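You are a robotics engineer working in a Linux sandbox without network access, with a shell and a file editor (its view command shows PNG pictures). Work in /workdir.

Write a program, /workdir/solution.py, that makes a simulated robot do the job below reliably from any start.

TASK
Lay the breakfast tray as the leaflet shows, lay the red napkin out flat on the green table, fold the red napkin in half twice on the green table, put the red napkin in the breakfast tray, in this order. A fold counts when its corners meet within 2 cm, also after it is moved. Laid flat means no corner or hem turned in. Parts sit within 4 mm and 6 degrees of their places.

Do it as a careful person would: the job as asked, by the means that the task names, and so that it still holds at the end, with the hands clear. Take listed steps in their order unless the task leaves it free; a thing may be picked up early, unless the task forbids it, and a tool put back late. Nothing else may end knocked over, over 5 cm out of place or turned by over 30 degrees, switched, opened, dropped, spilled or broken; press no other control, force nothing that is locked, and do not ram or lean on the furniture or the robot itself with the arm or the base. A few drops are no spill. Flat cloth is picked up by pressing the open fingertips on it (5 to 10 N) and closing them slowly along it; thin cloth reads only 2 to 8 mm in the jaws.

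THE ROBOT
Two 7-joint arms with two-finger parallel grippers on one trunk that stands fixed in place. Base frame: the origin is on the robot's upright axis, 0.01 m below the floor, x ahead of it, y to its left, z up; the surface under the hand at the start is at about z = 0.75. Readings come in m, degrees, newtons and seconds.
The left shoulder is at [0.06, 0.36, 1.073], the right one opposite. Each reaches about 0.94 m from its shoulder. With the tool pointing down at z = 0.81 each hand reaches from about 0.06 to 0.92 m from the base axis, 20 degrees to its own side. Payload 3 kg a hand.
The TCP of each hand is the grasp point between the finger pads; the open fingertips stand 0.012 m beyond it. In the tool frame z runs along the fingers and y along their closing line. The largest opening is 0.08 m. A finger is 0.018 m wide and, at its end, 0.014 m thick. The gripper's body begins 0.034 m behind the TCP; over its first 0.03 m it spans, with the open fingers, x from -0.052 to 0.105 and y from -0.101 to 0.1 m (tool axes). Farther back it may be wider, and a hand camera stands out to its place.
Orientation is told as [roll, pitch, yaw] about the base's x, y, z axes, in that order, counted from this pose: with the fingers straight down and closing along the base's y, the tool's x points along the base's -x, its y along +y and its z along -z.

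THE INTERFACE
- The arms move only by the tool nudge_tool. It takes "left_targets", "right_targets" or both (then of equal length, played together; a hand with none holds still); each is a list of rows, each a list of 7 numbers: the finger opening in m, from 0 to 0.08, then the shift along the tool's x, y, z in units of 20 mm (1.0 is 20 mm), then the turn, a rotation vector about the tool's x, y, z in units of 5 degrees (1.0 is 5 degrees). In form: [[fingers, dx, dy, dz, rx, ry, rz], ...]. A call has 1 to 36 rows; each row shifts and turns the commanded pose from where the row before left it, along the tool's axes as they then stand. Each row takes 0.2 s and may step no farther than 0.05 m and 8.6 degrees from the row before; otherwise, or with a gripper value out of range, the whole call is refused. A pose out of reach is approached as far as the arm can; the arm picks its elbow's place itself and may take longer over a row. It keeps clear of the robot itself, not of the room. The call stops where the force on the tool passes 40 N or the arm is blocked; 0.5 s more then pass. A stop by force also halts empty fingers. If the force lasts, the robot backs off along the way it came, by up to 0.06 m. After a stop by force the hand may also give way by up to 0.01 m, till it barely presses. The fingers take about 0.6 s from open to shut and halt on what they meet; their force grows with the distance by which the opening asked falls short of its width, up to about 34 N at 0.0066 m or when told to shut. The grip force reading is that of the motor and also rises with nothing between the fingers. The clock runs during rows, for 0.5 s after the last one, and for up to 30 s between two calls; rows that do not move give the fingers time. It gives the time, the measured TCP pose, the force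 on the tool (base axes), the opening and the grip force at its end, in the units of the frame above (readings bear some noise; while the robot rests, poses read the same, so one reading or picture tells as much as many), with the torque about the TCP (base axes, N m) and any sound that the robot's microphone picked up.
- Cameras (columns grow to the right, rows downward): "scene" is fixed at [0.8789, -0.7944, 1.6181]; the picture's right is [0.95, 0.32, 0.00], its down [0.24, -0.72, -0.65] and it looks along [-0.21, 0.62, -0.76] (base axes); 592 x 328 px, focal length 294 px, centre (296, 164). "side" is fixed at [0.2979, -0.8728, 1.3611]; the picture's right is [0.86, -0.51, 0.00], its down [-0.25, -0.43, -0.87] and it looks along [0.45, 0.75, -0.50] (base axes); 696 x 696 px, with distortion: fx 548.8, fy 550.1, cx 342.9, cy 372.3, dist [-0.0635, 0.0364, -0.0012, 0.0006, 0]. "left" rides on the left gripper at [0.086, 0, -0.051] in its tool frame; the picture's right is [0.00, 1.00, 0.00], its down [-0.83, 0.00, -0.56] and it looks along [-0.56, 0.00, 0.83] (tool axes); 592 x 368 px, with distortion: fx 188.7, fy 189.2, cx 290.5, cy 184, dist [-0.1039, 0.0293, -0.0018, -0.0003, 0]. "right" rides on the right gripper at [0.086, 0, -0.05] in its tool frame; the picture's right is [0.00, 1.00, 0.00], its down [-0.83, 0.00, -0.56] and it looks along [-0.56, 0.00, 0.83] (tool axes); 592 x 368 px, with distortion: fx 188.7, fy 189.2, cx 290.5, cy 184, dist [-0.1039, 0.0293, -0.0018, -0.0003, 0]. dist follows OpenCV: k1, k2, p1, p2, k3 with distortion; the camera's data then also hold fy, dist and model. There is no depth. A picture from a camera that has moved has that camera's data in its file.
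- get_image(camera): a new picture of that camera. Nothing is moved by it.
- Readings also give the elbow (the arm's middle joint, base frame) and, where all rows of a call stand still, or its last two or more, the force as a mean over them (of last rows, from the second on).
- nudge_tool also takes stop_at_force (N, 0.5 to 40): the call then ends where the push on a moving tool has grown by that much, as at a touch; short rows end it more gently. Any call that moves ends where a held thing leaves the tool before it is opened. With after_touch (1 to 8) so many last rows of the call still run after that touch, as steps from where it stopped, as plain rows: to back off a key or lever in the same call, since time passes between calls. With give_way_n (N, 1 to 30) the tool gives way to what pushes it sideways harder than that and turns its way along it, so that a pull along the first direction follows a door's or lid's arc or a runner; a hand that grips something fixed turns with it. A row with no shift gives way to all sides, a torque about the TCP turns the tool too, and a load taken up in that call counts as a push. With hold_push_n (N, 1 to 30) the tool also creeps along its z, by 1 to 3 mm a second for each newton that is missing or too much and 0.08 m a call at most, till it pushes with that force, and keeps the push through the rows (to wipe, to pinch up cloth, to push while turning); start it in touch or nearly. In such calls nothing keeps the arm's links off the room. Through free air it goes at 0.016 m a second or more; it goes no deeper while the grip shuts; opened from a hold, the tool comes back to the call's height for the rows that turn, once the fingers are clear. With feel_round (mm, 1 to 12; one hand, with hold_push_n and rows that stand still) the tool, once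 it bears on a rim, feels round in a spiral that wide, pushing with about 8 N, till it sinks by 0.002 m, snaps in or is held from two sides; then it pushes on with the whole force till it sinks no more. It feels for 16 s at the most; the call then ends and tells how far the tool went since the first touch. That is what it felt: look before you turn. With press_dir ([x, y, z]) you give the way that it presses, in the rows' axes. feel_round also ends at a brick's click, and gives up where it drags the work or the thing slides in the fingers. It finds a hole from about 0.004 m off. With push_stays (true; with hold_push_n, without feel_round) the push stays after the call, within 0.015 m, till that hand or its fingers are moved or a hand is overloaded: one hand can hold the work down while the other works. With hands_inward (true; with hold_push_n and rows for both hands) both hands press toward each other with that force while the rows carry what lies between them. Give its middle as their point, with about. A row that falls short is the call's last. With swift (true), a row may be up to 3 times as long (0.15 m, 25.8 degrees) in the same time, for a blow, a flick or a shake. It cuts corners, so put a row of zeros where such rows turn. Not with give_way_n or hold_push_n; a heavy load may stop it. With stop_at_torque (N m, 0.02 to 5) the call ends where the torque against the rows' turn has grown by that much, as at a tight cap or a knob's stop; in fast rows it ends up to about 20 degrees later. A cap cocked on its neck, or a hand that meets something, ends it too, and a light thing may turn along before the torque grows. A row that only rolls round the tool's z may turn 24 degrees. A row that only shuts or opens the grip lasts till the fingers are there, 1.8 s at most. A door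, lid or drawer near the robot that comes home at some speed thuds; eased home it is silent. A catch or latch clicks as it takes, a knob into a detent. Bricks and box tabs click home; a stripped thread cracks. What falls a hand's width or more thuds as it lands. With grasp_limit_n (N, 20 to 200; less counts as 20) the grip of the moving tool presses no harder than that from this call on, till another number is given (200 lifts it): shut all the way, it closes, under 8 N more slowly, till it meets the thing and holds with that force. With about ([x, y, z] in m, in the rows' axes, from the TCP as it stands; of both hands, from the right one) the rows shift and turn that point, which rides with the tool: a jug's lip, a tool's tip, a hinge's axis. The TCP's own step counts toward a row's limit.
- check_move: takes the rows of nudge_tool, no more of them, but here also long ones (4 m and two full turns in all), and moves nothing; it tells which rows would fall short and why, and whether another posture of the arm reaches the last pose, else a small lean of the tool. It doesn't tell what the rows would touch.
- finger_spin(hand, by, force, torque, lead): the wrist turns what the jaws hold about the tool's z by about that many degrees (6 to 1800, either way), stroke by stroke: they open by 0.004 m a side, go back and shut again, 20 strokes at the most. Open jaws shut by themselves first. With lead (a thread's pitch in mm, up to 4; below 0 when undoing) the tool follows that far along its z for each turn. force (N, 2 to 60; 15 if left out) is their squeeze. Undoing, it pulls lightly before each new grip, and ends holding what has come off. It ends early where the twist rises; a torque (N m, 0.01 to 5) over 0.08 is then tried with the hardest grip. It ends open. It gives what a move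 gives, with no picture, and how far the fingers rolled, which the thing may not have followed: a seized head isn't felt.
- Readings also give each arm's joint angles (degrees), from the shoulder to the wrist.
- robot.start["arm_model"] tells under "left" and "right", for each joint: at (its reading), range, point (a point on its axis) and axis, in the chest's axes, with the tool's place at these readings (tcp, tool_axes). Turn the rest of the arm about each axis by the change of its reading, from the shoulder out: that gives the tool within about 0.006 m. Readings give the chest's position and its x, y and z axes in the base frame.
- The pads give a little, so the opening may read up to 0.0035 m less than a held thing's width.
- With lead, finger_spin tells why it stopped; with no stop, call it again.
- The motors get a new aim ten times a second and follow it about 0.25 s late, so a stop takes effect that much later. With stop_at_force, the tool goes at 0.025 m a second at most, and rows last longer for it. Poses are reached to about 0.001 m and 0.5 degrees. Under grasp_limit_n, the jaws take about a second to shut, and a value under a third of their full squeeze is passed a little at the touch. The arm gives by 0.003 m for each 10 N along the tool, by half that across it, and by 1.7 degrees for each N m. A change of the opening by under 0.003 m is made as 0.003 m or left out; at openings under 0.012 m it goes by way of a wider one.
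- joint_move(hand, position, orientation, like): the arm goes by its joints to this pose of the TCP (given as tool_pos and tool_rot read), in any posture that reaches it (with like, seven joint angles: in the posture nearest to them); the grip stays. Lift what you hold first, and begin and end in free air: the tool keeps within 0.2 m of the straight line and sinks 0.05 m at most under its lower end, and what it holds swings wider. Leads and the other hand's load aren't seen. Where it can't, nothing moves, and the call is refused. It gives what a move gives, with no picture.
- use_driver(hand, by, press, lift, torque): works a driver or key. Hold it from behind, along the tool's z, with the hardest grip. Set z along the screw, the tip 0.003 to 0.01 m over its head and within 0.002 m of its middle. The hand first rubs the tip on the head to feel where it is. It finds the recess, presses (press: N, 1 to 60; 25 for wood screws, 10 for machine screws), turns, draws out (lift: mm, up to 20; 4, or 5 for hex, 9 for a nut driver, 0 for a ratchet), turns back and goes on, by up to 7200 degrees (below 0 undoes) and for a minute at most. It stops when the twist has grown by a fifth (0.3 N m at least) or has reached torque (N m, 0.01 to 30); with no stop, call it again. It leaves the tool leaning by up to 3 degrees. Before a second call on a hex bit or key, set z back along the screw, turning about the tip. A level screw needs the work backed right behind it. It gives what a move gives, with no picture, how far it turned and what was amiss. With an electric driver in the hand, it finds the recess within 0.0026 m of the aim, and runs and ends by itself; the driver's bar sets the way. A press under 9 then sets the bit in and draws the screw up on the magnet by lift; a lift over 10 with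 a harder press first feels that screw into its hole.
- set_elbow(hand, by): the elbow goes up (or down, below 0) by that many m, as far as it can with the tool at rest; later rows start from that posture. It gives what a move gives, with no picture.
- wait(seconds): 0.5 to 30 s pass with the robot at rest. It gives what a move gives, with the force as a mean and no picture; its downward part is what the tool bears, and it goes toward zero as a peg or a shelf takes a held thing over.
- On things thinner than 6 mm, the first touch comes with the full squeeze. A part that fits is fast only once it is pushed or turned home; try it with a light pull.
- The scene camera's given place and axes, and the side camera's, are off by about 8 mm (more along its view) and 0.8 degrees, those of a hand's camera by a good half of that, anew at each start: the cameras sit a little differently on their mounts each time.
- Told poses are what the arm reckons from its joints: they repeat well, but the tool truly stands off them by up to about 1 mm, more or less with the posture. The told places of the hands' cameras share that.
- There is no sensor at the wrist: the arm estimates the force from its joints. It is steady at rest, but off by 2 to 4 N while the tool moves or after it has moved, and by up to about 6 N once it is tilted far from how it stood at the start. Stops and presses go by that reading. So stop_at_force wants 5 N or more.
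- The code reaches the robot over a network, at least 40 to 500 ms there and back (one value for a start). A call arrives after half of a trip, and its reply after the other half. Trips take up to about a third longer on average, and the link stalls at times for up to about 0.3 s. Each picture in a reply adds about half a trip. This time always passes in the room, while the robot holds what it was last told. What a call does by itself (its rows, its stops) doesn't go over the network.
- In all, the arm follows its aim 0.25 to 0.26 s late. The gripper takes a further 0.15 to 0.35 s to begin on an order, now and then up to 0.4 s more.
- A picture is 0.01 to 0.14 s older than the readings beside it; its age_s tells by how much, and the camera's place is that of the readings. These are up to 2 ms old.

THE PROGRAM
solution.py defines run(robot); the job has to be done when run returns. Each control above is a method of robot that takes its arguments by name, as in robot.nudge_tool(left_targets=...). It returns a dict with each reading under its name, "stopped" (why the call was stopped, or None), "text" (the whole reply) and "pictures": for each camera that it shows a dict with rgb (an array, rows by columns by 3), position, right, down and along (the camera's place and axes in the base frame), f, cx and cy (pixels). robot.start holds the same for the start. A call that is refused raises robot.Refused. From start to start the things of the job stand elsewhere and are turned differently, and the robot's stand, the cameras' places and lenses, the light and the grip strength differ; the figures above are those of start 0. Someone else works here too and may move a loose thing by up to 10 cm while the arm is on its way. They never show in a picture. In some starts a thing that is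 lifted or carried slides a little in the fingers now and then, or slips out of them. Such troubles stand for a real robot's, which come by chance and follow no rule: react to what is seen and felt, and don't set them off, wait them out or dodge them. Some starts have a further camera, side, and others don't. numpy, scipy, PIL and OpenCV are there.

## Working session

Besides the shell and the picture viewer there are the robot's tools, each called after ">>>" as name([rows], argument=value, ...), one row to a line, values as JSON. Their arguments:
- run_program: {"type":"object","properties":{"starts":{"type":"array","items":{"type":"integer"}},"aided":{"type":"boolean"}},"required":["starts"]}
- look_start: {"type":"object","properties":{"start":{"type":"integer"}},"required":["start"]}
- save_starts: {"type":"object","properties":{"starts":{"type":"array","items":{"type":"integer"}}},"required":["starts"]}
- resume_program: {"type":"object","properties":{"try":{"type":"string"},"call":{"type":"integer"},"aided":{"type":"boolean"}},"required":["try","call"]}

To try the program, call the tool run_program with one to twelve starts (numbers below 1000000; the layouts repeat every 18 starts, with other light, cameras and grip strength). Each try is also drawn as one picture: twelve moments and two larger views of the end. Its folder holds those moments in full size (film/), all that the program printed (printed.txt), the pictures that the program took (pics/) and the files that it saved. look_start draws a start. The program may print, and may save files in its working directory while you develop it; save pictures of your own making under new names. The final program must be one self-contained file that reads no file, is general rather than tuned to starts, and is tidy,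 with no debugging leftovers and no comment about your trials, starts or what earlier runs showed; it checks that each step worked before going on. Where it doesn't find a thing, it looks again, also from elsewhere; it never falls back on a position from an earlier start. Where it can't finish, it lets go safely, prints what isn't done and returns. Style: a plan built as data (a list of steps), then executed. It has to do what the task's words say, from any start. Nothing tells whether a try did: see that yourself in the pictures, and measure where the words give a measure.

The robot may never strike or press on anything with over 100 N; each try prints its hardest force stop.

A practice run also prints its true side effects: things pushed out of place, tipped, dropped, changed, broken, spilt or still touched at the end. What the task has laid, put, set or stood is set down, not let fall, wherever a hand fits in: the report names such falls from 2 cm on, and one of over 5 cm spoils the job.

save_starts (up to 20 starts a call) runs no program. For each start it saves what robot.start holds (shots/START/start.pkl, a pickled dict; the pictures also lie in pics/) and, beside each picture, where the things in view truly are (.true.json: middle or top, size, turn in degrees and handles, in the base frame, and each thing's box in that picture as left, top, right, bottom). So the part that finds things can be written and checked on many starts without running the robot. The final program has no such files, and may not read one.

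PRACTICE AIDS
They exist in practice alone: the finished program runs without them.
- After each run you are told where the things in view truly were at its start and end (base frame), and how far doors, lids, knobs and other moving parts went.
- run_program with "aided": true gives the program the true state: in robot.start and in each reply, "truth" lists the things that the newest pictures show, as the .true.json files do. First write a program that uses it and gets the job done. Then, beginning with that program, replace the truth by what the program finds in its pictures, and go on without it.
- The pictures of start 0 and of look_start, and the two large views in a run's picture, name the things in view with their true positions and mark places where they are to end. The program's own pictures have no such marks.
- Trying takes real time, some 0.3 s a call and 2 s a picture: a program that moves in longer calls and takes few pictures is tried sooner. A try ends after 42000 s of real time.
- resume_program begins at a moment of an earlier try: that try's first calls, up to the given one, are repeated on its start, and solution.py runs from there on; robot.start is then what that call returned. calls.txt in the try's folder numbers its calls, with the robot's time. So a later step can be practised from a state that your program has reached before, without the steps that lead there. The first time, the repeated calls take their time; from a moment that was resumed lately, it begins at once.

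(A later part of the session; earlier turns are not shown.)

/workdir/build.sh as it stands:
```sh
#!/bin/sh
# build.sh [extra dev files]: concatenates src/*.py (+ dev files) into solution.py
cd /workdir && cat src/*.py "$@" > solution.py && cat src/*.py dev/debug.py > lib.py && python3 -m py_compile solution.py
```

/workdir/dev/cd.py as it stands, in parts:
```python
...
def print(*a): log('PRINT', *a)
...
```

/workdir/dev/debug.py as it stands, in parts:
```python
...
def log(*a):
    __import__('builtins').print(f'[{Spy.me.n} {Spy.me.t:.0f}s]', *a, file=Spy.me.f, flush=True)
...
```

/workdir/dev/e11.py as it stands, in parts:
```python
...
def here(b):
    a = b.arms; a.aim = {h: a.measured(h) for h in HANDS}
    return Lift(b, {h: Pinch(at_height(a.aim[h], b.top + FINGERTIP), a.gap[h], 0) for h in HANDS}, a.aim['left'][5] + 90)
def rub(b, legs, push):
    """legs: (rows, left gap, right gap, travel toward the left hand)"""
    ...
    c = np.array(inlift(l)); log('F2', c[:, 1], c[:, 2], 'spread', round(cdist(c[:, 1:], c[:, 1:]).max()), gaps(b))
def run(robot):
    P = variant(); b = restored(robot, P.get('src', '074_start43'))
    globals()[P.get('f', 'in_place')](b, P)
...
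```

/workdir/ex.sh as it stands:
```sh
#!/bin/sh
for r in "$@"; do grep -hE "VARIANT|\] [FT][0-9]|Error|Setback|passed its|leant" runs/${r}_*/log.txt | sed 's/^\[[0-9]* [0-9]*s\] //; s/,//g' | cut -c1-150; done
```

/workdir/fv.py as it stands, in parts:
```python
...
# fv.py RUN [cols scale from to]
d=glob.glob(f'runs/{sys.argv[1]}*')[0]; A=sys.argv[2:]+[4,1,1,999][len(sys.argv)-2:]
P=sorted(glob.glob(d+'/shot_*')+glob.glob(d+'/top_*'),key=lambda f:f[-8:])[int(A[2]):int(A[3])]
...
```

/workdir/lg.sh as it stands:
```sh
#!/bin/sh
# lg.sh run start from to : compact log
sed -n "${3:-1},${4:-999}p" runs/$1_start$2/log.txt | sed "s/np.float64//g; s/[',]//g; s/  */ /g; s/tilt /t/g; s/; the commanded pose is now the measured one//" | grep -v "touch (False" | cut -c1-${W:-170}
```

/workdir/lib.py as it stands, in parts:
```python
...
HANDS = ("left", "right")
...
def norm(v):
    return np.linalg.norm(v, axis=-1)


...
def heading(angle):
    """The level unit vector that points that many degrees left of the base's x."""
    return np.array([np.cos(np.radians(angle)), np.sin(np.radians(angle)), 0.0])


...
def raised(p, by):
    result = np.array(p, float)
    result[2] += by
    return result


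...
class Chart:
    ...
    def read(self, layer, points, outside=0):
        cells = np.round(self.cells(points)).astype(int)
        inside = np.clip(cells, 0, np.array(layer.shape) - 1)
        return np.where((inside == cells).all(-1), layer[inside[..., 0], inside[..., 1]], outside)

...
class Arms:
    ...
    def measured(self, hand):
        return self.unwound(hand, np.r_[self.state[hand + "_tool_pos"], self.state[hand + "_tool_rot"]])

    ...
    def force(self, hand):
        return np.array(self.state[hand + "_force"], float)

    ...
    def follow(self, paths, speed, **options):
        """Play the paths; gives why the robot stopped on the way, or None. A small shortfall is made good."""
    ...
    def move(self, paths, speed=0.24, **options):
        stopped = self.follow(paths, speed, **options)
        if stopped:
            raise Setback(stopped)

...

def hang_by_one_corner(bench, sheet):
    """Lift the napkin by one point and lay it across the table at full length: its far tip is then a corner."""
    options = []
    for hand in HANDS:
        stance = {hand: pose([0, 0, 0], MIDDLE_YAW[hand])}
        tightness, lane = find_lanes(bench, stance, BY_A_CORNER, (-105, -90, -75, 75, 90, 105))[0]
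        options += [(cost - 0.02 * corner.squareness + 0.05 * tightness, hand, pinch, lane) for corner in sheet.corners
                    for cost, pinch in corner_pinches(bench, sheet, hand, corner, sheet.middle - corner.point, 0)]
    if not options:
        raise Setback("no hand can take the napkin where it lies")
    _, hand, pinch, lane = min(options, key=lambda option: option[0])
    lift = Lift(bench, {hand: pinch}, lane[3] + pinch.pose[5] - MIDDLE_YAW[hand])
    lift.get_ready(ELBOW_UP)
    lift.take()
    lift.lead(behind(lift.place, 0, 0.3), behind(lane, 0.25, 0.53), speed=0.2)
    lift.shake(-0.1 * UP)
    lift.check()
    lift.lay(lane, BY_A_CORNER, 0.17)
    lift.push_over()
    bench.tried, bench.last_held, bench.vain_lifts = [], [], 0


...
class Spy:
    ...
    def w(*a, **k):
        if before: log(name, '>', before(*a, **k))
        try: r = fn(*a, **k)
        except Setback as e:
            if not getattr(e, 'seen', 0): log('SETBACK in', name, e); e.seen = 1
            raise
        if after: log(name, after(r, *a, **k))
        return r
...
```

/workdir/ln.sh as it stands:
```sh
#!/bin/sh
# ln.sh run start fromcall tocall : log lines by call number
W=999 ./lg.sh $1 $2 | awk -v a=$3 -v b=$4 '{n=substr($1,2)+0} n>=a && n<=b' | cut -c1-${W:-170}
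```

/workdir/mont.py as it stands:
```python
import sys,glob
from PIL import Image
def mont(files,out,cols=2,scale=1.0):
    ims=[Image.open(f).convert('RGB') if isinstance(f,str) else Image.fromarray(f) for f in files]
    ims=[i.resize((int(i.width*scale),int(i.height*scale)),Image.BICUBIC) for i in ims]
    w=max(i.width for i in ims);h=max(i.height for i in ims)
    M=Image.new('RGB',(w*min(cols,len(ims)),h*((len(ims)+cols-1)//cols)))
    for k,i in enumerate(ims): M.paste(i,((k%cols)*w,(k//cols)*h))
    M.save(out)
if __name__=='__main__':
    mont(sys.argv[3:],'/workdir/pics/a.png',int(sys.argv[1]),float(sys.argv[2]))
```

View /workdir/pics/a.png

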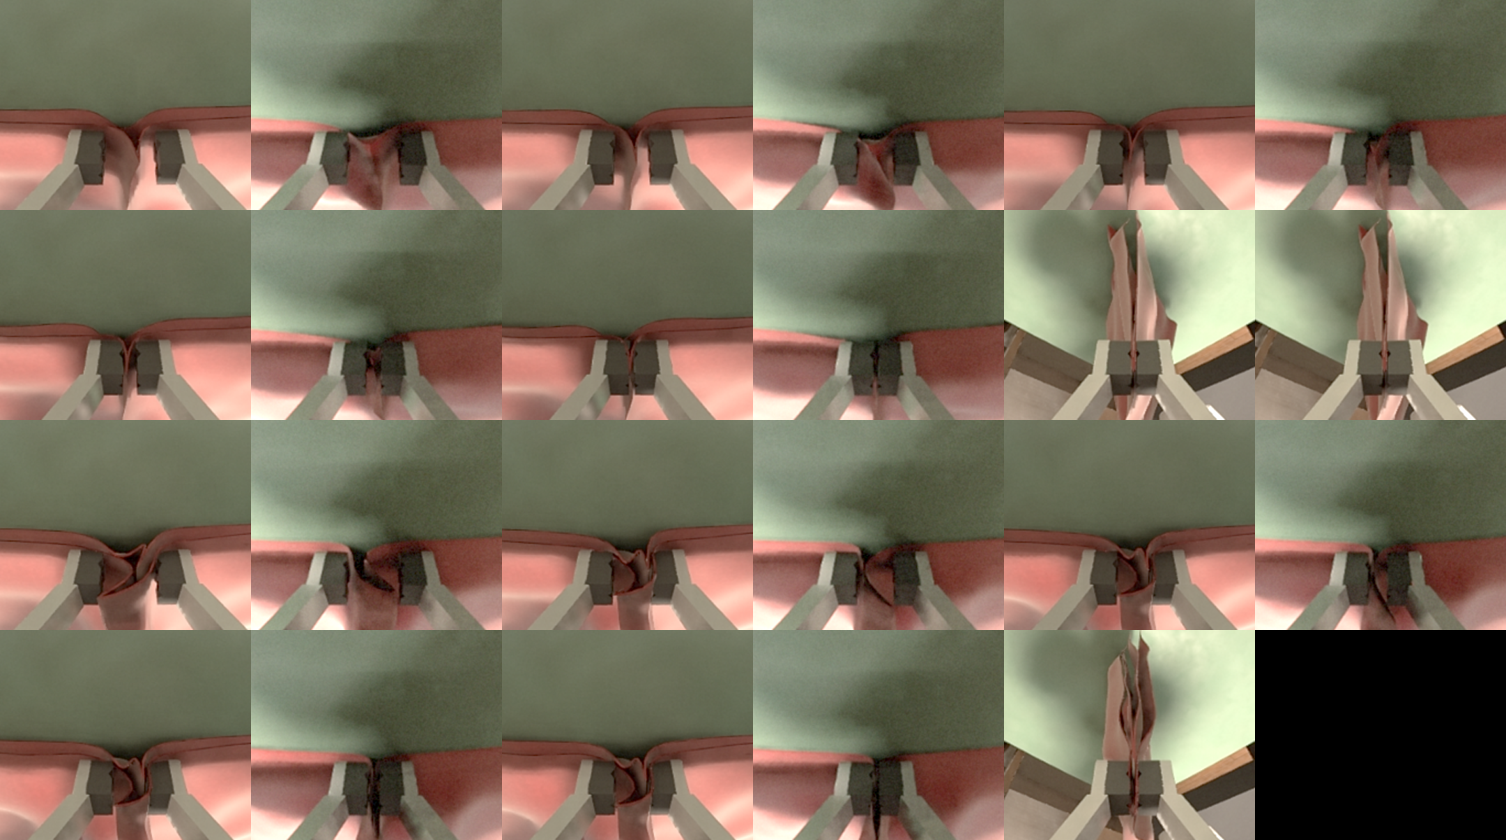

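```bash
cd /workdir
cat > dev/queue.json <<'E'
[{"g0":[0.065,0.065],"push":9,"calls":[[[7,null,null,0],[10,0,null,0]],["up",[0.008,0,0.05],null],["right",0.05,3],["right",0.025,5],["right",0,5],["up",[-0.008,0,-0.04],[0,0,0.01]]]},
{"src":"034_start7","g0":[0.065,0.065],"push":9,"calls":[[[7,null,null,0],[10,0,null,0]],["up",[0.008,0,0.05],null],["right",0.05,3],["right",0.025,5],["right",0,5],["up",[-0.008,0,-0.04],[0,0,0.01]]]}]
E
```

```text
(no output)
```

>>> resume_program(try="074_start43", call=382, aided=true)

```text
start 43: the program ran to its end; ended at 719 s after 19 calls; force stops 0; side effects: red napkin is still touched; picture: runs/085_start43/film.png
truly, at the start (base frame, m): blue juice glass middle [0.682, 0.247, 0.772], turned -34.0 degrees; white egg cup middle [0.599, 0.129, 0.757], turned 44.0 degrees; small honey jar middle [0.743, 0.006, 0.754], turned -94.0 degrees; salt shaker middle [0.455, 0.145, 0.763], turned -88.0 degrees; white egg middle [0.517, 0.248, 0.751], turned 46.0 degrees; red napkin middle [0.606, -0.141, 0.751], its own corners [[0.62, -0.041, 0.738], [0.515, -0.115, 0.736], [0.532, -0.257, 0.731], [0.705, -0.144, 0.731]], 31% lying open; green table top [0.658, -0.129, 0.731], turned -88.0 degrees; breakfast tray top [0.488, -0.461, 0.737], turned -88.0 degrees; breakfast tray middle [0.522, -0.46, 0.74], turned -88.0 degrees; egg rest middle [0.391, 0.27, 0.738], turned -88.0 degrees; breakfast tray leaflet middle [0.874, -0.341, 0.864], turned -84.0 degrees
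truly, at the end (base frame, m): blue juice glass middle [0.639, -0.376, 0.778], turned -39.0 degrees; white egg cup middle [0.643, -0.435, 0.763], turned -61.0 degrees; small honey jar middle [0.644, -0.492, 0.76], turned -49.0 degrees; salt shaker middle [0.645, -0.544, 0.769], turned -42.0 degrees; white egg middle [0.643, -0.435, 0.801], turned 152.0 degrees; red napkin middle [0.532, 0.118, 0.831], its own corners [[0.6, 0.099, 0.731], [0.605, 0.049, 0.759], [0.607, 0.031, 0.76], [0.569, 0.122, 0.731]], 11% lying open; green table top [0.658, -0.129, 0.731], turned -88.0 degrees; breakfast tray top [0.488, -0.462, 0.737], turned -88.0 degrees; egg rest middle [0.391, 0.27, 0.738], turned -88.0 degrees
```

>>> resume_program(try="065_start7", call=348, aided=true)

```text
start 7: the program ran to its end; ended at 711 s after 19 calls; force stops 1, the hardest at 40 N; side effects: red napkin is still touched; picture: runs/086_start7/film.png
truly, at the start (base frame, m): blue juice glass middle [0.682, 0.247, 0.79], turned -34.0 degrees; white egg cup middle [0.599, 0.129, 0.775], turned 44.0 degrees; small honey jar middle [0.743, 0.006, 0.772], turned -94.0 degrees; salt shaker middle [0.455, 0.145, 0.781], turned -88.0 degrees; white egg middle [0.517, 0.248, 0.768], turned 46.0 degrees; red napkin middle [0.606, -0.141, 0.769], its own corners [[0.62, -0.041, 0.756], [0.515, -0.115, 0.753], [0.532, -0.257, 0.749], [0.705, -0.144, 0.749]], 31% lying open; green table top [0.658, -0.129, 0.749], turned -88.0 degrees; breakfast tray top [0.488, -0.461, 0.755], turned -88.0 degrees; egg rest middle [0.391, 0.27, 0.756], turned -88.0 degrees; breakfast tray middle [0.522, -0.46, 0.758], turned -88.0 degrees
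truly, at the end (base frame, m): blue juice glass middle [0.638, -0.375, 0.796], turned -35.0 degrees; white egg cup middle [0.641, -0.434, 0.781], turned -61.0 degrees; small honey jar middle [0.644, -0.491, 0.778], turned -49.0 degrees; salt shaker middle [0.646, -0.544, 0.787], turned -43.0 degrees; white egg middle [0.641, -0.434, 0.819], turned -148.0 degrees; red napkin middle [0.549, 0.102, 0.868], its own corners [[0.602, 0.033, 0.785], [0.608, 0.052, 0.777], [0.613, 0.04, 0.783], [0.595, 0.036, 0.784]], 6% lying open; green table top [0.658, -0.129, 0.749], turned -88.0 degrees; breakfast tray top [0.488, -0.462, 0.755], turned -88.0 degrees; egg rest middle [0.391, 0.27, 0.756], turned -88.0 degrees
```

```bash
cd /workdir && ./ex.sh 085 086 && python3 mont.py 5 0.8 runs/08[56]_*/shot_*.png
```

```text
VARIANT {'g0': [0.065 0.065] 'push': 9 'calls': [[[7 None None 0] [10 0 None 0]] ['up' [0.008 0 0.05] None] ['right' 0.05 3] ['right' 0.025 5] ['right
F1 [[188 -72] [184 -70] [-183 -76] [-185 -77]] [2.3 65.0]
F1 [[182 -67] [177 -65] [-176 -77] [-176 -77]] [2.2 47.9]
F1 [[177 -70] [167 -75] [-164 -84] [-164 -85]] [2.2 23.3]
F1 [[178 -70] [165 -77] [-159 -89] [-160 -90]] [2.2 2.2]
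F2 [-29 -68 -82   9] [ 0 28 29  0] spread 96 [2.2 2.2]
VARIANT {'src': '034_start7' 'g0': [0.065 0.065] 'push': 9 'calls': [[[7 None None 0] [10 0 None 0]] ['up' [0.008 0 0.05] None] ['right' 0.05 3] ['rig
F1 [[-179 -75] [181 -76] [183 -79] [-183 -74]] [2.8 65.1]
F1 [[-172 -71] [174 -72] [176 -76] [-176 -68]] [2.8 48.3]
F1 [[-162 -78] [164 -77] [165 -82] [-165 -75]] [2.8 23.4]
F1 [[-161 -78] [161 -80] [159 -88] [-165 -76]] [2.8 6.3]
F2 [-91 -83 -94 -84] [36 28 34 35] spread 13 [2.8 3.8]
```

View /workdir/pics/a.png

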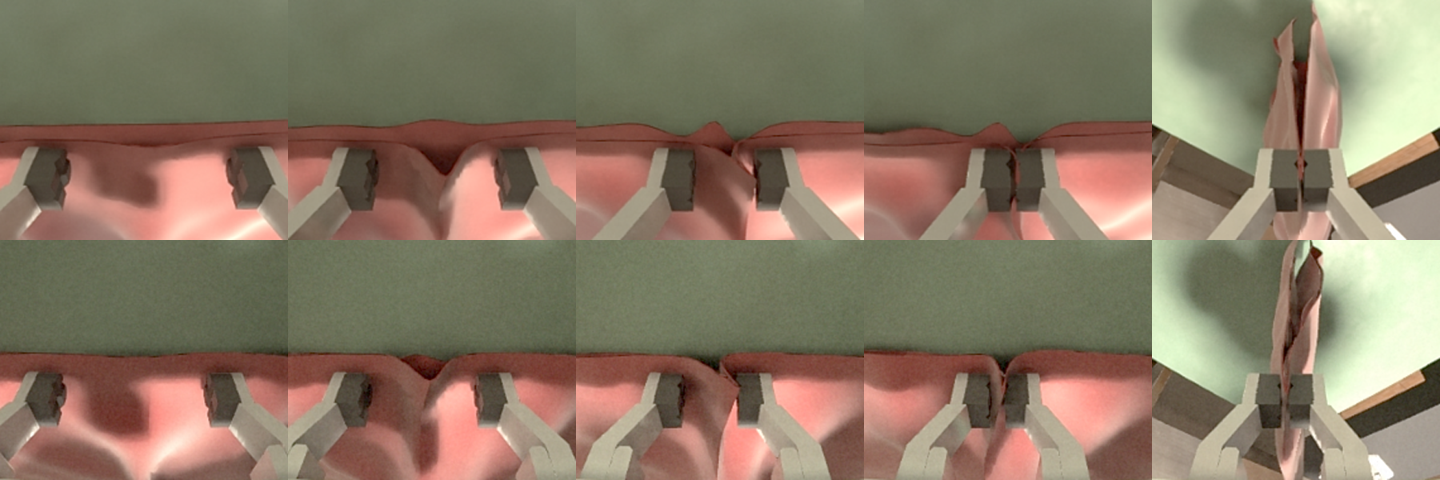

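```bash
cd /workdir && python3 - <<'E'
s=open('dev/e11.py').read()
s=s.replace("def run(robot)",'''def mom(b): return [round(float(np.array(b.arms.state[h + '_moment']) @ heading(b.arms.aim[h][5])), 2) for h in HANDS], [b.arms.force(h).tolist() for h in HANDS], [b.arms.measured(h)[3:5].tolist() for h in HANDS]
def rolls(b, V):
    a = b.arms; a.gap.update(zip(HANDS, V['g0'])); base = dict(a.aim)
    for r in V['r']:
        a.move({h: [np.r_[base[h][:2], b.top + .02, r, 0, base[h][5]]] for h in HANDS}, .05); log('F0', r, mom(b))
        rub(b, [[10, None, None, 0]], V['push']); log('F1', r, mom(b)); here(b)
        a.follow({h: [raised(a.aim[h], .01)] for h in HANDS}, .04)
def run(robot)''')
open('dev/e11.py','w').write(s)
E
./build.sh dev/debug.py dev/cd.py dev/e11.py
cat > dev/queue.json <<'E'
[{"f":"rolls","g0":[0.065,0.065],"push":9,"r":[-3,-2,-1,0,1,2,3]}]
E
```

```text
(no output)
```

>>> resume_program(try="074_start43", call=382, aided=true)

```text
start 43: the program ran to its end; ended at 719 s after 24 calls; force stops 0; side effects: none; picture: runs/087_start43/film.png
truly, at the start (base frame, m): blue juice glass middle [0.682, 0.247, 0.772], turned -34.0 degrees; white egg cup middle [0.599, 0.129, 0.757], turned 44.0 degrees; small honey jar middle [0.743, 0.006, 0.754], turned -94.0 degrees; salt shaker middle [0.455, 0.145, 0.763], turned -88.0 degrees; white egg middle [0.517, 0.248, 0.751], turned 46.0 degrees; red napkin middle [0.606, -0.141, 0.751], its own corners [[0.62, -0.041, 0.738], [0.515, -0.115, 0.736], [0.532, -0.257, 0.731], [0.705, -0.144, 0.731]], 31% lying open; green table top [0.658, -0.129, 0.731], turned -88.0 degrees; breakfast tray top [0.488, -0.461, 0.737], turned -88.0 degrees; breakfast tray middle [0.522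, -0.46, 0.74], turned -88.0 degrees; egg rest middle [0.391, 0.27, 0.738], turned -88.0 degrees; breakfast tray leaflet middle [0.874, -0.341, 0.864], turned -84.0 degrees
truly, at the end (base frame, m): blue juice glass middle [0.639, -0.376, 0.778], turned -39.0 degrees; white egg cup middle [0.643, -0.435, 0.763], turned -61.0 degrees; small honey jar middle [0.644, -0.492, 0.76], turned -49.0 degrees; salt shaker middle [0.645, -0.544, 0.769], turned -42.0 degrees; white egg middle [0.643, -0.435, 0.801], turned 152.0 degrees; red napkin middle [0.556, 0.095, 0.732], its own corners [[0.749, 0.171, 0.731], [0.745, 0.169, 0.733], [0.494, -0.102, 0.733], [0.494, -0.103, 0.732]], 51% lying open; green table top [0.658, -0.129, 0.731], turned -88.0 degrees; breakfast tray top [0.488, -0.462, 0.737], turned -88.0 degrees; egg rest middle [0.391, 0.27, 0.738], turned -88.0 degrees
```

```bash
cd /workdir && ./ex.sh 087
```

```text
VARIANT {'f': 'rolls' 'g0': [0.065 0.065] 'push': 9 'r': [-3 -2 -1 0 1 2 3]}
F0 -3 ([-0.14 0.13] [[0.6 2.3 0.2] [-0.3 0.4 -1.8]] [[-3.2 0.2] [-3.0 -0.4]])
F1 -3 ([0.31 0.66] [[-1.8 1.8 8.8] [-0.1 0.1 8.8]] [[-2.5 -0.1] [-2.5 -0.2]])
F0 -2 ([-0.1 0.3] [[0.5 1.7 0.4] [1.1 1.3 -0.4]] [[-2.0 -0.4] [-2.4 0.1]])
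F1 -2 ([0.33 0.82] [[-0.2 3.6 7.7] [1.9 0.5 10.2]] [[-1.3 -0.5] [-1.4 0.0]])
F0 -1 ([-0.12 0.13] [[0.1 2.1 0.8] [0.4 -1.0 -0.8]] [[-0.9 0.1] [-1.3 0.2]])
F1 -1 ([0.22 0.73] [[-2.0 2.4 8.7] [0.8 -1.0 9.4]] [[-0.3 0.0] [-0.7 0.2]])
F0 0 ([0.03 0.37] [[-1.1 1.0 0.2] [1.6 0.8 -1.7]] [[0.0 0.1] [0.1 -0.4]])
F1 0 ([-0.06 0.33] [[-1.9 2.2 8.8] [1.4 0.0 9.1]] [[0.0 0.0] [0.0 -0.3]])
F0 1 ([-0.04 0.35] [[-0.5 1.5 -0.2] [1.2 1.3 -2.1]] [[0.9 -0.3] [0.9 0.2]])
F1 1 ([-0.39 -0.05] [[-0.7 1.1 7.9] [0.2 0.1 8.7]] [[0.4 -0.2] [0.3 0.2]])
F0 2 ([-0.1 0.31] [[0.6 1.3 -0.9] [0.7 0.8 -2.4]] [[1.9 -0.3] [2.0 0.3]])
F1 2 ([-0.57 -0.04] [[0.3 2.3 9.4] [0.3 0.1 8.6]] [[1.3 -0.5] [1.1 0.3]])
F0 3 ([-0.14 0.15] [[0.6 1.2 -0.4] [0.7 -0.1 -1.6]] [[2.8 0.1] [3.2 -0.3]])
F1 3 ([-0.75 -0.23] [[1.1 2.5 10.1] [-0.7 -2.3 9.0]] [[2.0 -0.2] [2.2 -0.2]])
```

```bash
cd /workdir
cat tops.py; cat t10.py | head -60; python3 tops.py '074_start43' 6 0.62 455 1000
```

```text
import sys,glob,os
from PIL import Image
from mont import mont
import numpy as np
# tops.py PATTERN cols scale [from [to]] : one row (or more) per run
d=sys.argv[1]; cols=int(sys.argv[2]); sc=float(sys.argv[3]); sl=slice(*[int(a) for a in sys.argv[4:]],*([None] if len(sys.argv)<6 else []))
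ims=[]
for dd in sorted(glob.glob(f'runs/{d}'),key=lambda x:int(x.split('start')[1])):
    row=[np.array(Image.open(f))[15:,40:400] for f in sorted(glob.glob(dd+'/top_*.png'))[sl]]
    ims+=row+[np.zeros((295,360,3),np.uint8)]*(-len(row)%cols)
mont(ims,'pics/a.png',cols,sc)
"""endgame lays: face, held own corners, grips -> result"""
import sys,glob,re,ast,numpy as np,collections
rows=[]
for d in sorted(sum([glob.glob(f'runs/{r}_*') for r in sys.argv[1:]],[])):
    last=None; pin=[]; kind=None
    for l in open(d+'/log.txt'):
        if '] sheet' in l and '[[' in l:
            m=re.search(r'sheet \[(.*?)\] (\d+) (\(.*\))',l); o,op,_=ast.literal_eval(m.group(3)); o=np.array(o); sides=np.array(m.group(1).split(),int); st=int(m.group(2))
            if kind and len(pin)==2 and last is not None and all(p[2]!='MISS' for p in pin):
                ids=[int(np.linalg.norm(last[:,:2]-p[0],axis=1).argmin()) for p in pin]; dist=[np.linalg.norm(last[i,:2]-p[0]) for i,p in zip(ids,pin)]
                if max(dist)<70 and (ids[0]-ids[1])%2 and np.linalg.norm(last[ids[0]]-last[ids[1]])>340:
                    v=last[ids[0]]-last[ids[1]]; hb=np.degrees(np.arctan2(v[1],v[0]))
                    g=''.join(sorted('L' if a<20 else 'X' if a>70 else 's' for a in [abs((p[1]+90-hb+90)%180-90) for p in pin]))
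                    face='+' if np.cross(o[1]-o[0],o[2]-o[1])[2]>0 else '-'
                    rows.append((g,kind,face,''.join(map(str,sorted(i+1 for i in ids))),st<11 and abs(sides-364).max()<16.5,op,d[5:]+':'+l.split()[0][1:]))
            last=o; pin=[]; kind=None
        elif 'HANG2' in l: kind=' '.join(l.split()[3:-1]); pin=[]
        elif 'PINCH' in l: m=re.search(r'gap \S+ (\S+) (\[.*?\]) yaw (\S+)',l); pin.append((np.array(ast.literal_eval(m.group(2))),int(m.group(3)),m.group(1)))
        elif 'PRINT' in l: kind=None
for key in ((0,1),(0,2,3)):
    G=collections.defaultdict(list)
    for r in rows: G[tuple(r[k] for k in key)].append(r)
    for k in sorted(G):
        if len(key)==2 or k[0] in('LL','XX'): print(*k,f'{sum(r[4] for r in G[k])}/{len(G[k])}',' '.join(f'{r[5]*100:.0f}' for r in G[k]))
    print()
from PIL import Image
from mont import mont
import cv2
ims=[]
for r in sorted([r for r in rows if r[0] in('LL','XX') and not r[4]],key=lambda r:r[:1]+r[2:4]):
    d,n=r[6].split(':'); a=np.array(Image.open(f'runs/{d}/top_{int(n):04d}.png'))[15:,40:400].copy()
    cv2.putText(a,f'{d[9:]} {r[0]}{r[2]}{r[3]} {r[1]}',(110,285),0,.8,(255,255,255),2); ims.append(a)
mont(ims[:36],'pics/a.png',6,.85)Traceback (most recent call last):
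  File "/workdir/tops.py", line 11, in <module>
    mont(ims,'pics/a.png',cols,sc)
    ~~~~^^^^^^^^^^^^^^^^^^^^^^^^^^
  File "/workdir/mont.py", line 6, in mont
    w=max(i.width for i in ims);h=max(i.height for i in ims)
ValueError: max() iterable argument is empty
```

View /workdir/pics/a.png

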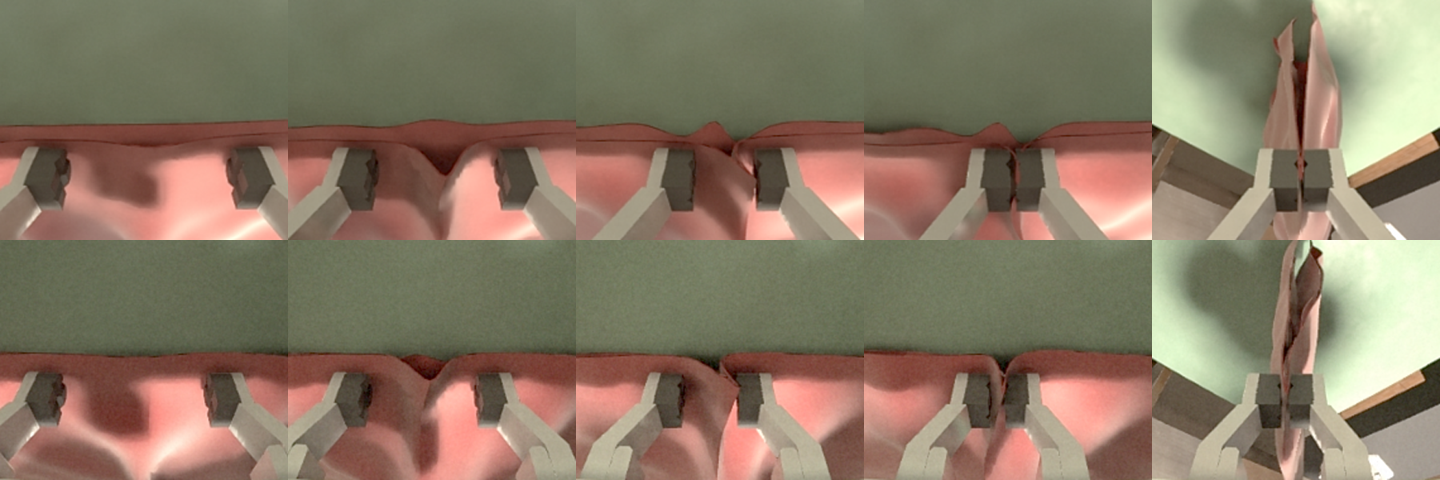

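```bash
cd /workdir && cat > t22.py <<'E'
"""t22.py RUN lo hi [first|last] [skip]: the state after each lay (first look / last look) with true openness in lo..hi"""
import sys,glob,re,ast,numpy as np,cv2
from PIL import Image
from mont import mont
lo,hi=map(float,sys.argv[2:4]); which=sys.argv[4]; ims=[]
for d in sorted(glob.glob(f'runs/{sys.argv[1]}*')):
    seq=[]; kind=''
    def flush(tag):
        global seq
        if seq and kind and lo<=seq[-1][2]<=hi:
            for n,o,op in {'first':seq[:1],'last':seq[-1:],'both':[seq[0],seq[-1]]}[which]:
                a=np.array(Image.open(f'{d}/top_{n:04d}.png'))[15:,40:400].copy()
                face='+' if np.cross(o[1]-o[0],o[2]-o[1])[2]>0 else '-'
                cv2.putText(a,f'{d[14:]} {face} {kind} {op} p{len(seq)-1} {tag}',(80,288),0,.7,(255,255,255),2); ims.append(a)
        seq=[]
    for l in open(d+'/log.txt'):
        if '] sheet' in l and '[[' in l:
            m=re.search(r'sheet \[(.*?)\] (\d+) (\(.*\))',l); o,op,_=ast.literal_eval(m.group(3)); seq.append((int(l.split()[0][1:]),np.array(o),op))
        elif 'HANG2' in l: flush(''); w=l.split(); kind=w[3][0].upper()+('v' if int(w[4])>90 else '^')
        elif 'FOLD 1' in l: flush('OK'); kind=''
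        elif 'hang_by_one' in l: flush(''); kind='one'
        elif 'MISS' in l: kind=''
    flush('')
k=int(sys.argv[5]) if len(sys.argv)>5 else 0
print(len(ims)); mont(ims[k:k+36],'pics/a.png',6,.85)
E
python3 t22.py 074 0.9 1.1 last
```

```text
34
```

View /workdir/pics/a.png

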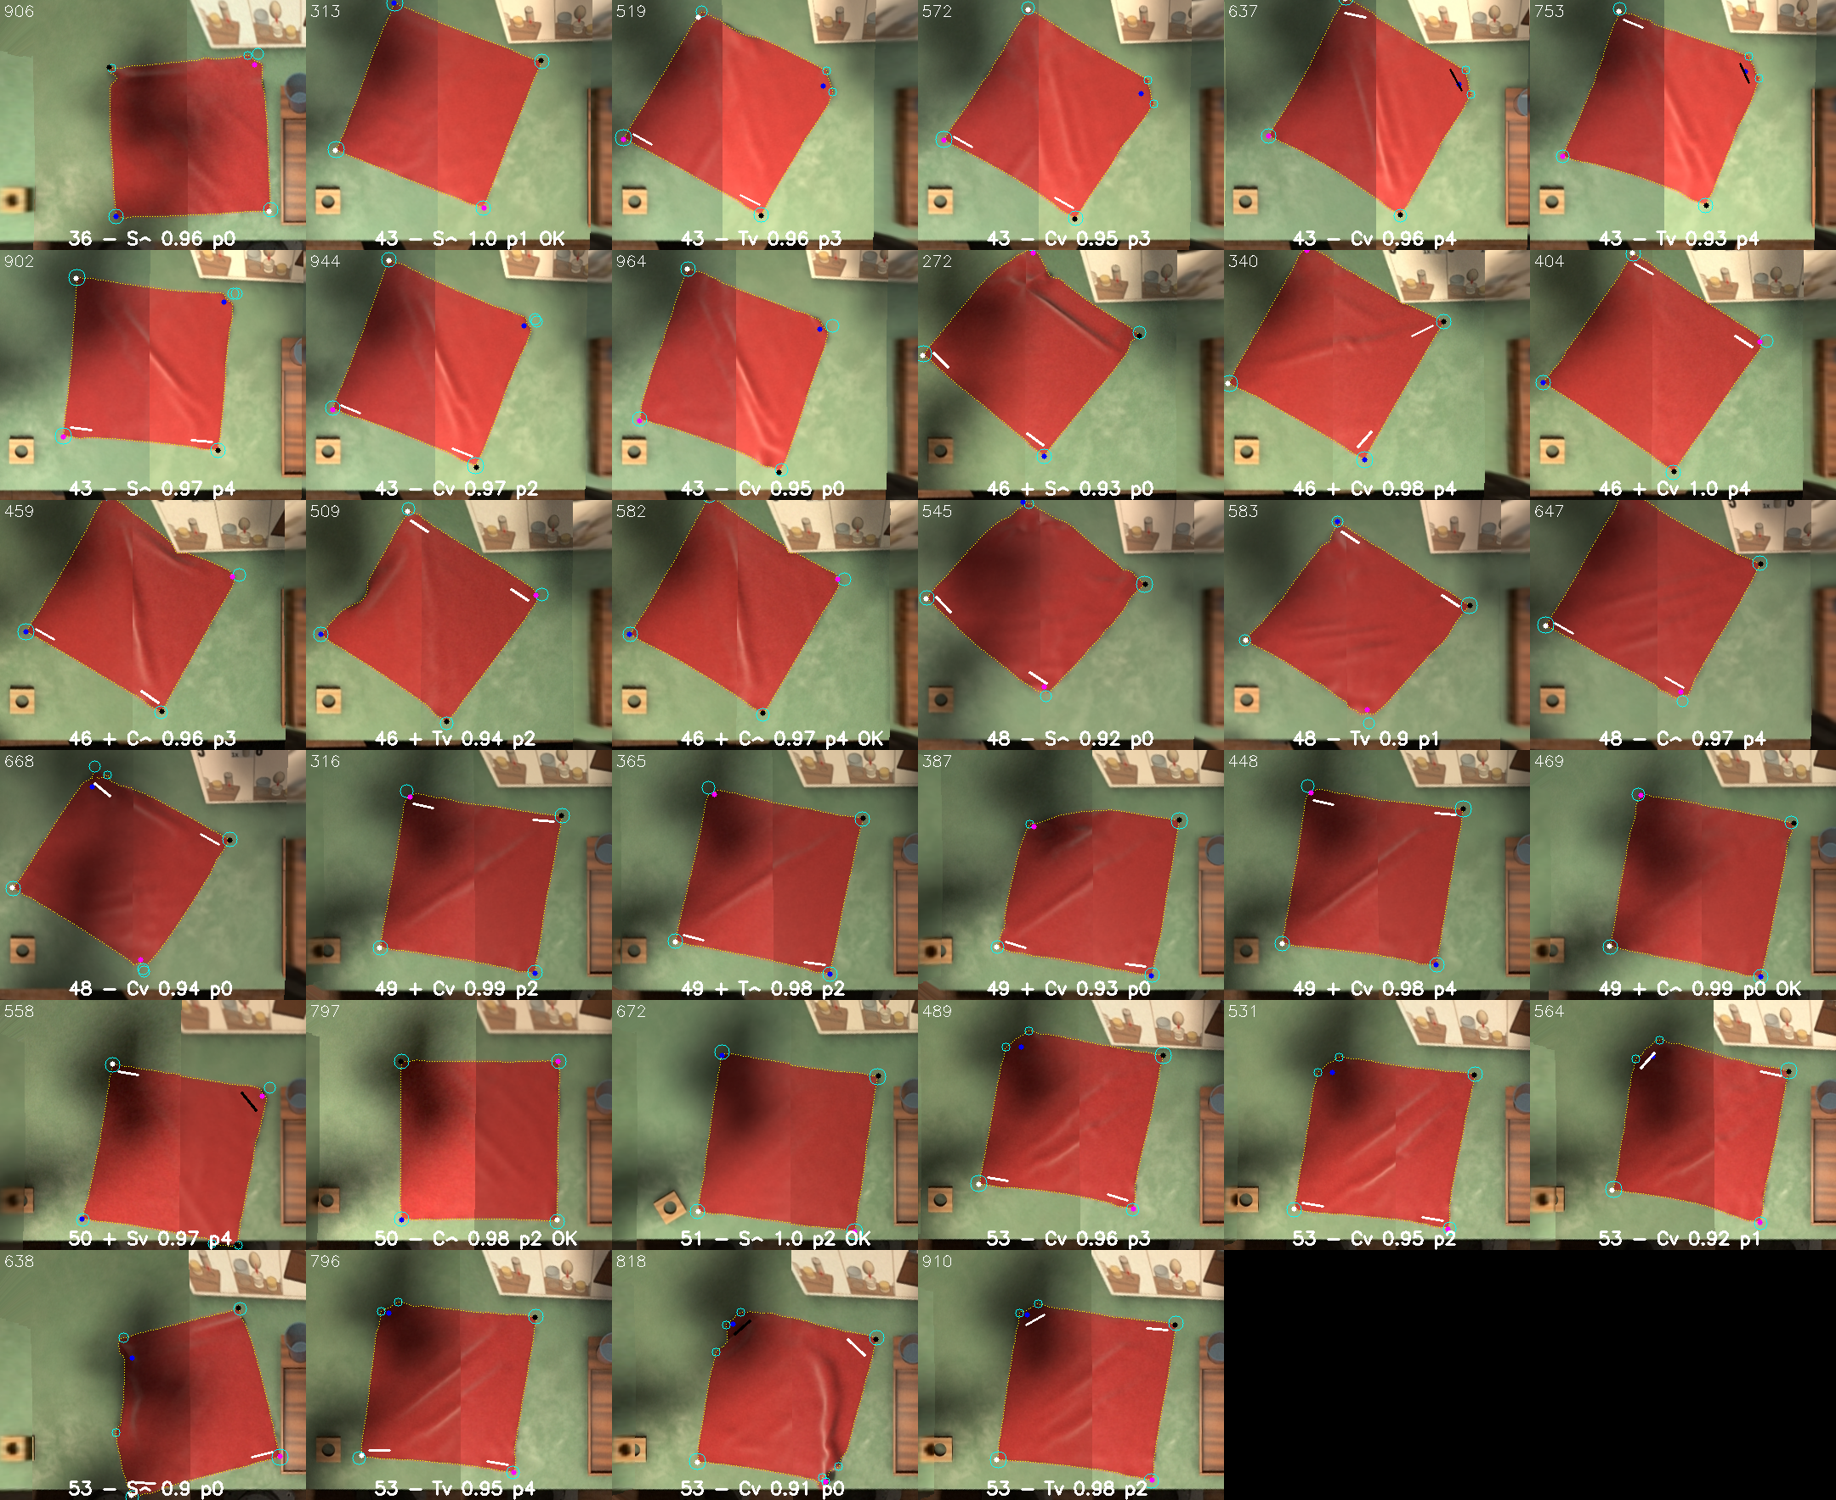

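```bash
cd /workdir && W=150 ./ln.sh 074 43 406 530 | grep -v '!' | head -40; echo; W=150 ./ln.sh 074 53 385 495 | grep -v '!' | head -32; for d in runs/074*; do grep -m1 '\] sheet' $d/log.txt | python3 -c "
import sys,re,ast,numpy as np
l=sys.stdin.read(); o=np.array(ast.literal_eval(re.search(r'(\(\[\[.*\))',l).group(1))[0]); print(np.linalg.norm(o[:,None]-o,axis=2)[np.triu_indices(4,1)].round(), o[:,2])"; done
```

```text
[406 726s] sheet [ 64 282 208 364] 46 ([[-273 305 0] [-201 40 0] [-203 32 1] [-280 240 1]] 0.39 33)
[410 738s] HANG2 slack 152
[414 750s] PINCH l gap 0.048 1.7 [-194 295] yaw 56 lean 0 sw 4
[414 750s] PINCH r gap 0.054 2.0 [-165 76] yaw 50 lean 0 sw 0
[419 758s] stretch 0.225
[425 770s] lay ([-190 275] 152 run10 [1.7 2.0] [[-234 -162 0] [-261 133 0] [33 143 51] [-44 -161 0]])
[430 780s] let_go_of_hem [[-178 -167 0] [-214 127 0] [102 134 0] [10 -168 0]]
[434 786s] sheet [296 279 356 318] 25 ([[64 320 0] [-52 49 0] [-328 206 1] [-102 417 0]] 0.73 31)
[436 789s] HANG2 slack -8
[440 802s] PINCH l gap 0.048 6.2 [89 279] yaw -8 lean 0 sw 4
[440 802s] PINCH r gap 0.048 1.9 [-159 116] yaw 87 lean 0 sw 1
[445 813s] stretch 0.292
[451 827s] lay ([70 99] -8 run110 [2.4 1.8] [[-19 175 0] [-45 -122 7] [-134 -263 1] [-293 76 0]])
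[456 838s] let_go_of_hem [[4 188 0] [-21 -145 0] [-127 -263 1] [-256 80 0]]
[460 844s] sheet [327 367 235 370] 16 ([[84 290 5] [6 -32 0] [-114 -133 0] [-190 226 0]] 0.74 23)
[462 848s] HANG2 taut 152
[466 860s] PINCH l gap 0.048 2.2 [-167 188] yaw 13 lean 0 sw 9
[466 860s] PINCH r gap 0.048 2.2 [-108 -92] yaw 18 lean 0 sw 0
[471 870s] stretch 0.256
[477 883s] lay ([-199 284] 152 run10 [2.2 2.2] [[-294 -183 0] [-323 154 0] [17 131 9] [16 -125 9]])
[482 898s] let_go_of_hem [[-281 -181 0] [-288 161 0] [62 187 0] [57 -190 0]]
[486 904s] sheet [357 374 370 363] 16 ([[152 290 0] [-13 -10 0] [-330 144 0] [-139 465 0]] 0.98 20)
[495 922s] pull_taut (True 27 [346 489 335 351 503 371])
[498 925s] sheet [351 370 372 373] 16 ([[149 277 0] [-7 -32 0] [-318 131 0] [-136 454 0]] 0.96 19)
[506 940s] pull_taut (True 34 [347 509 341 347 482 366])
[509 943s] sheet [352 364 369 371] 14 ([[182 285 0] [9 -16 0] [-304 135 1] [-117 449 0]] 0.93 18)
[516 956s] pull_taut (True 37 [336 490 336 339 486 370])
[519 959s] sheet [350 369 365 371] 22 ([[173 260 0] [12 -35 0] [-294 112 0] [-114 435 0]] 0.96 18)
[521 964s] HANG2 calm 152
[525 976s] PINCH l gap 0.048 2.2 [-115 391] yaw -27 lean 0 sw -13
[525 976s] PINCH r gap 0.048 2.2 [-258 138] yaw -26 lean 0 sw 11
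[530 990s] lay ([-199 275] 152 run10 [2.2 2.2] [[-311 -187 0] [-325 155 0] [18 120 8] [19 -121 7]])

[388 675s] sheet [ 9 456 354 352] 21 ([[-228 321 1] [-1 42 1] [-309 -120 1] [-20 98 7]] 0.47 26)
[390 680s] HANG2 slack 8
[398 700s] PINCH l gap 0.054 MISS [-48 62] yaw -8 lean 0 sw 7
[398 700s] PINCH r gap 0.048 47.9 [-268 -66] yaw -38 lean 0 sw 0
[398 700s] SETBACK in spread_napkin the fingers did not catch the napkin
[398 700s] PRINT lay the napkin out flat: the fingers did not catch the napkin
[409 712s] sheet [ 16 440 336 347] 22 ([[-233 308 1] [-1 41 1] [-286 -115 1] [-17 97 5]] 0.46 28)
[411 716s] HANG2 slack 8
[415 729s] PINCH l gap 0.054 1.7 [-34 72] yaw -158 lean 0 sw 6
[415 729s] PINCH r gap 0.048 2.0 [-267 -62] yaw -14 lean 0 sw 1
[420 740s] stretch 0.265
[426 752s] lay ([-37 24] 8 run110 [1.7 2.0] [[-312 160 5] [-18 100 1] [36 -135 2] [-312 -212 1]])
[431 767s] let_go_of_hem [[-256 170 4] [39 98 2] [101 -190 1] [-263 -201 1]]
[435 771s] sheet [310 369 352 356] 19 ([[-313 195 5] [-23 119 2] [37 -173 1] [-319 -175 1]] 0.89 24)
[438 777s] HANG2 calm 178
[442 789s] PINCH l gap 0.048 2.0 [-299 152] yaw 7 lean 0 sw 0
[442 789s] PINCH r gap 0.048 2.2 [-300 -134] yaw 10 lean 0 sw 3
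[447 802s] lay ([-267 66] 178 run10 [2.0 2.2] [[23 -130 16] [-306 -140 1] [-340 191 1] [19 119 9]])
[452 817s] let_go_of_hem [[63 -184 1] [-274 -143 1] [-314 185 1] [59 184 1]]
[456 822s] sheet [371 360 368 360] 13 ([[-277 254 3] [48 155 1] [26 -175 1] [-338 -93 1]] 0.96 14)
[465 842s] pull_taut (True 49 [331 498 353 322 463 354])
[468 845s] sheet [369 352 353 338] 27 ([[-230 273 1] [88 181 2] [48 -139 1] [-300 -73 1]] 0.9 13)
[476 860s] pull_taut (True 43 [327 487 353 315 464 353])
[479 864s] sheet [368 351 353 352] 21 ([[-196 284 1] [118 196 3] [80 -116 1] [-268 -61 1]] 0.89 17)
[486 880s] pull_taut (True 48 [338 528 368 334 463 367])
[489 884s] sheet [374 364 368 366] 11 ([[-218 320 1] [105 221 1] [85 -113 1] [-276 -43 1]] 0.96 12)
[492 890s] HANG2 calm 178
[132. 270. 132. 182. 228. 294.] [ 1  5  1 57]
[129. 233. 134. 143. 192. 207.] [7 5 0 0]
[117. 175. 153.  89. 214. 206.] [ 1  4 12  1]
[105. 149. 159.  76. 200. 176.] [13  4 22  1]
[120. 151. 108.  84. 180. 161.] [10  3 38  6]
[102. 204. 154. 115. 197. 228.] [1 4 1 1]
[114. 146. 177.  74. 190. 146.] [ 1  5 38  0]
[120. 140. 148.  86. 212. 159.] [ 1  7 26  1]
[126. 199. 141. 109. 158. 144.] [ 1  8 49  1]
```

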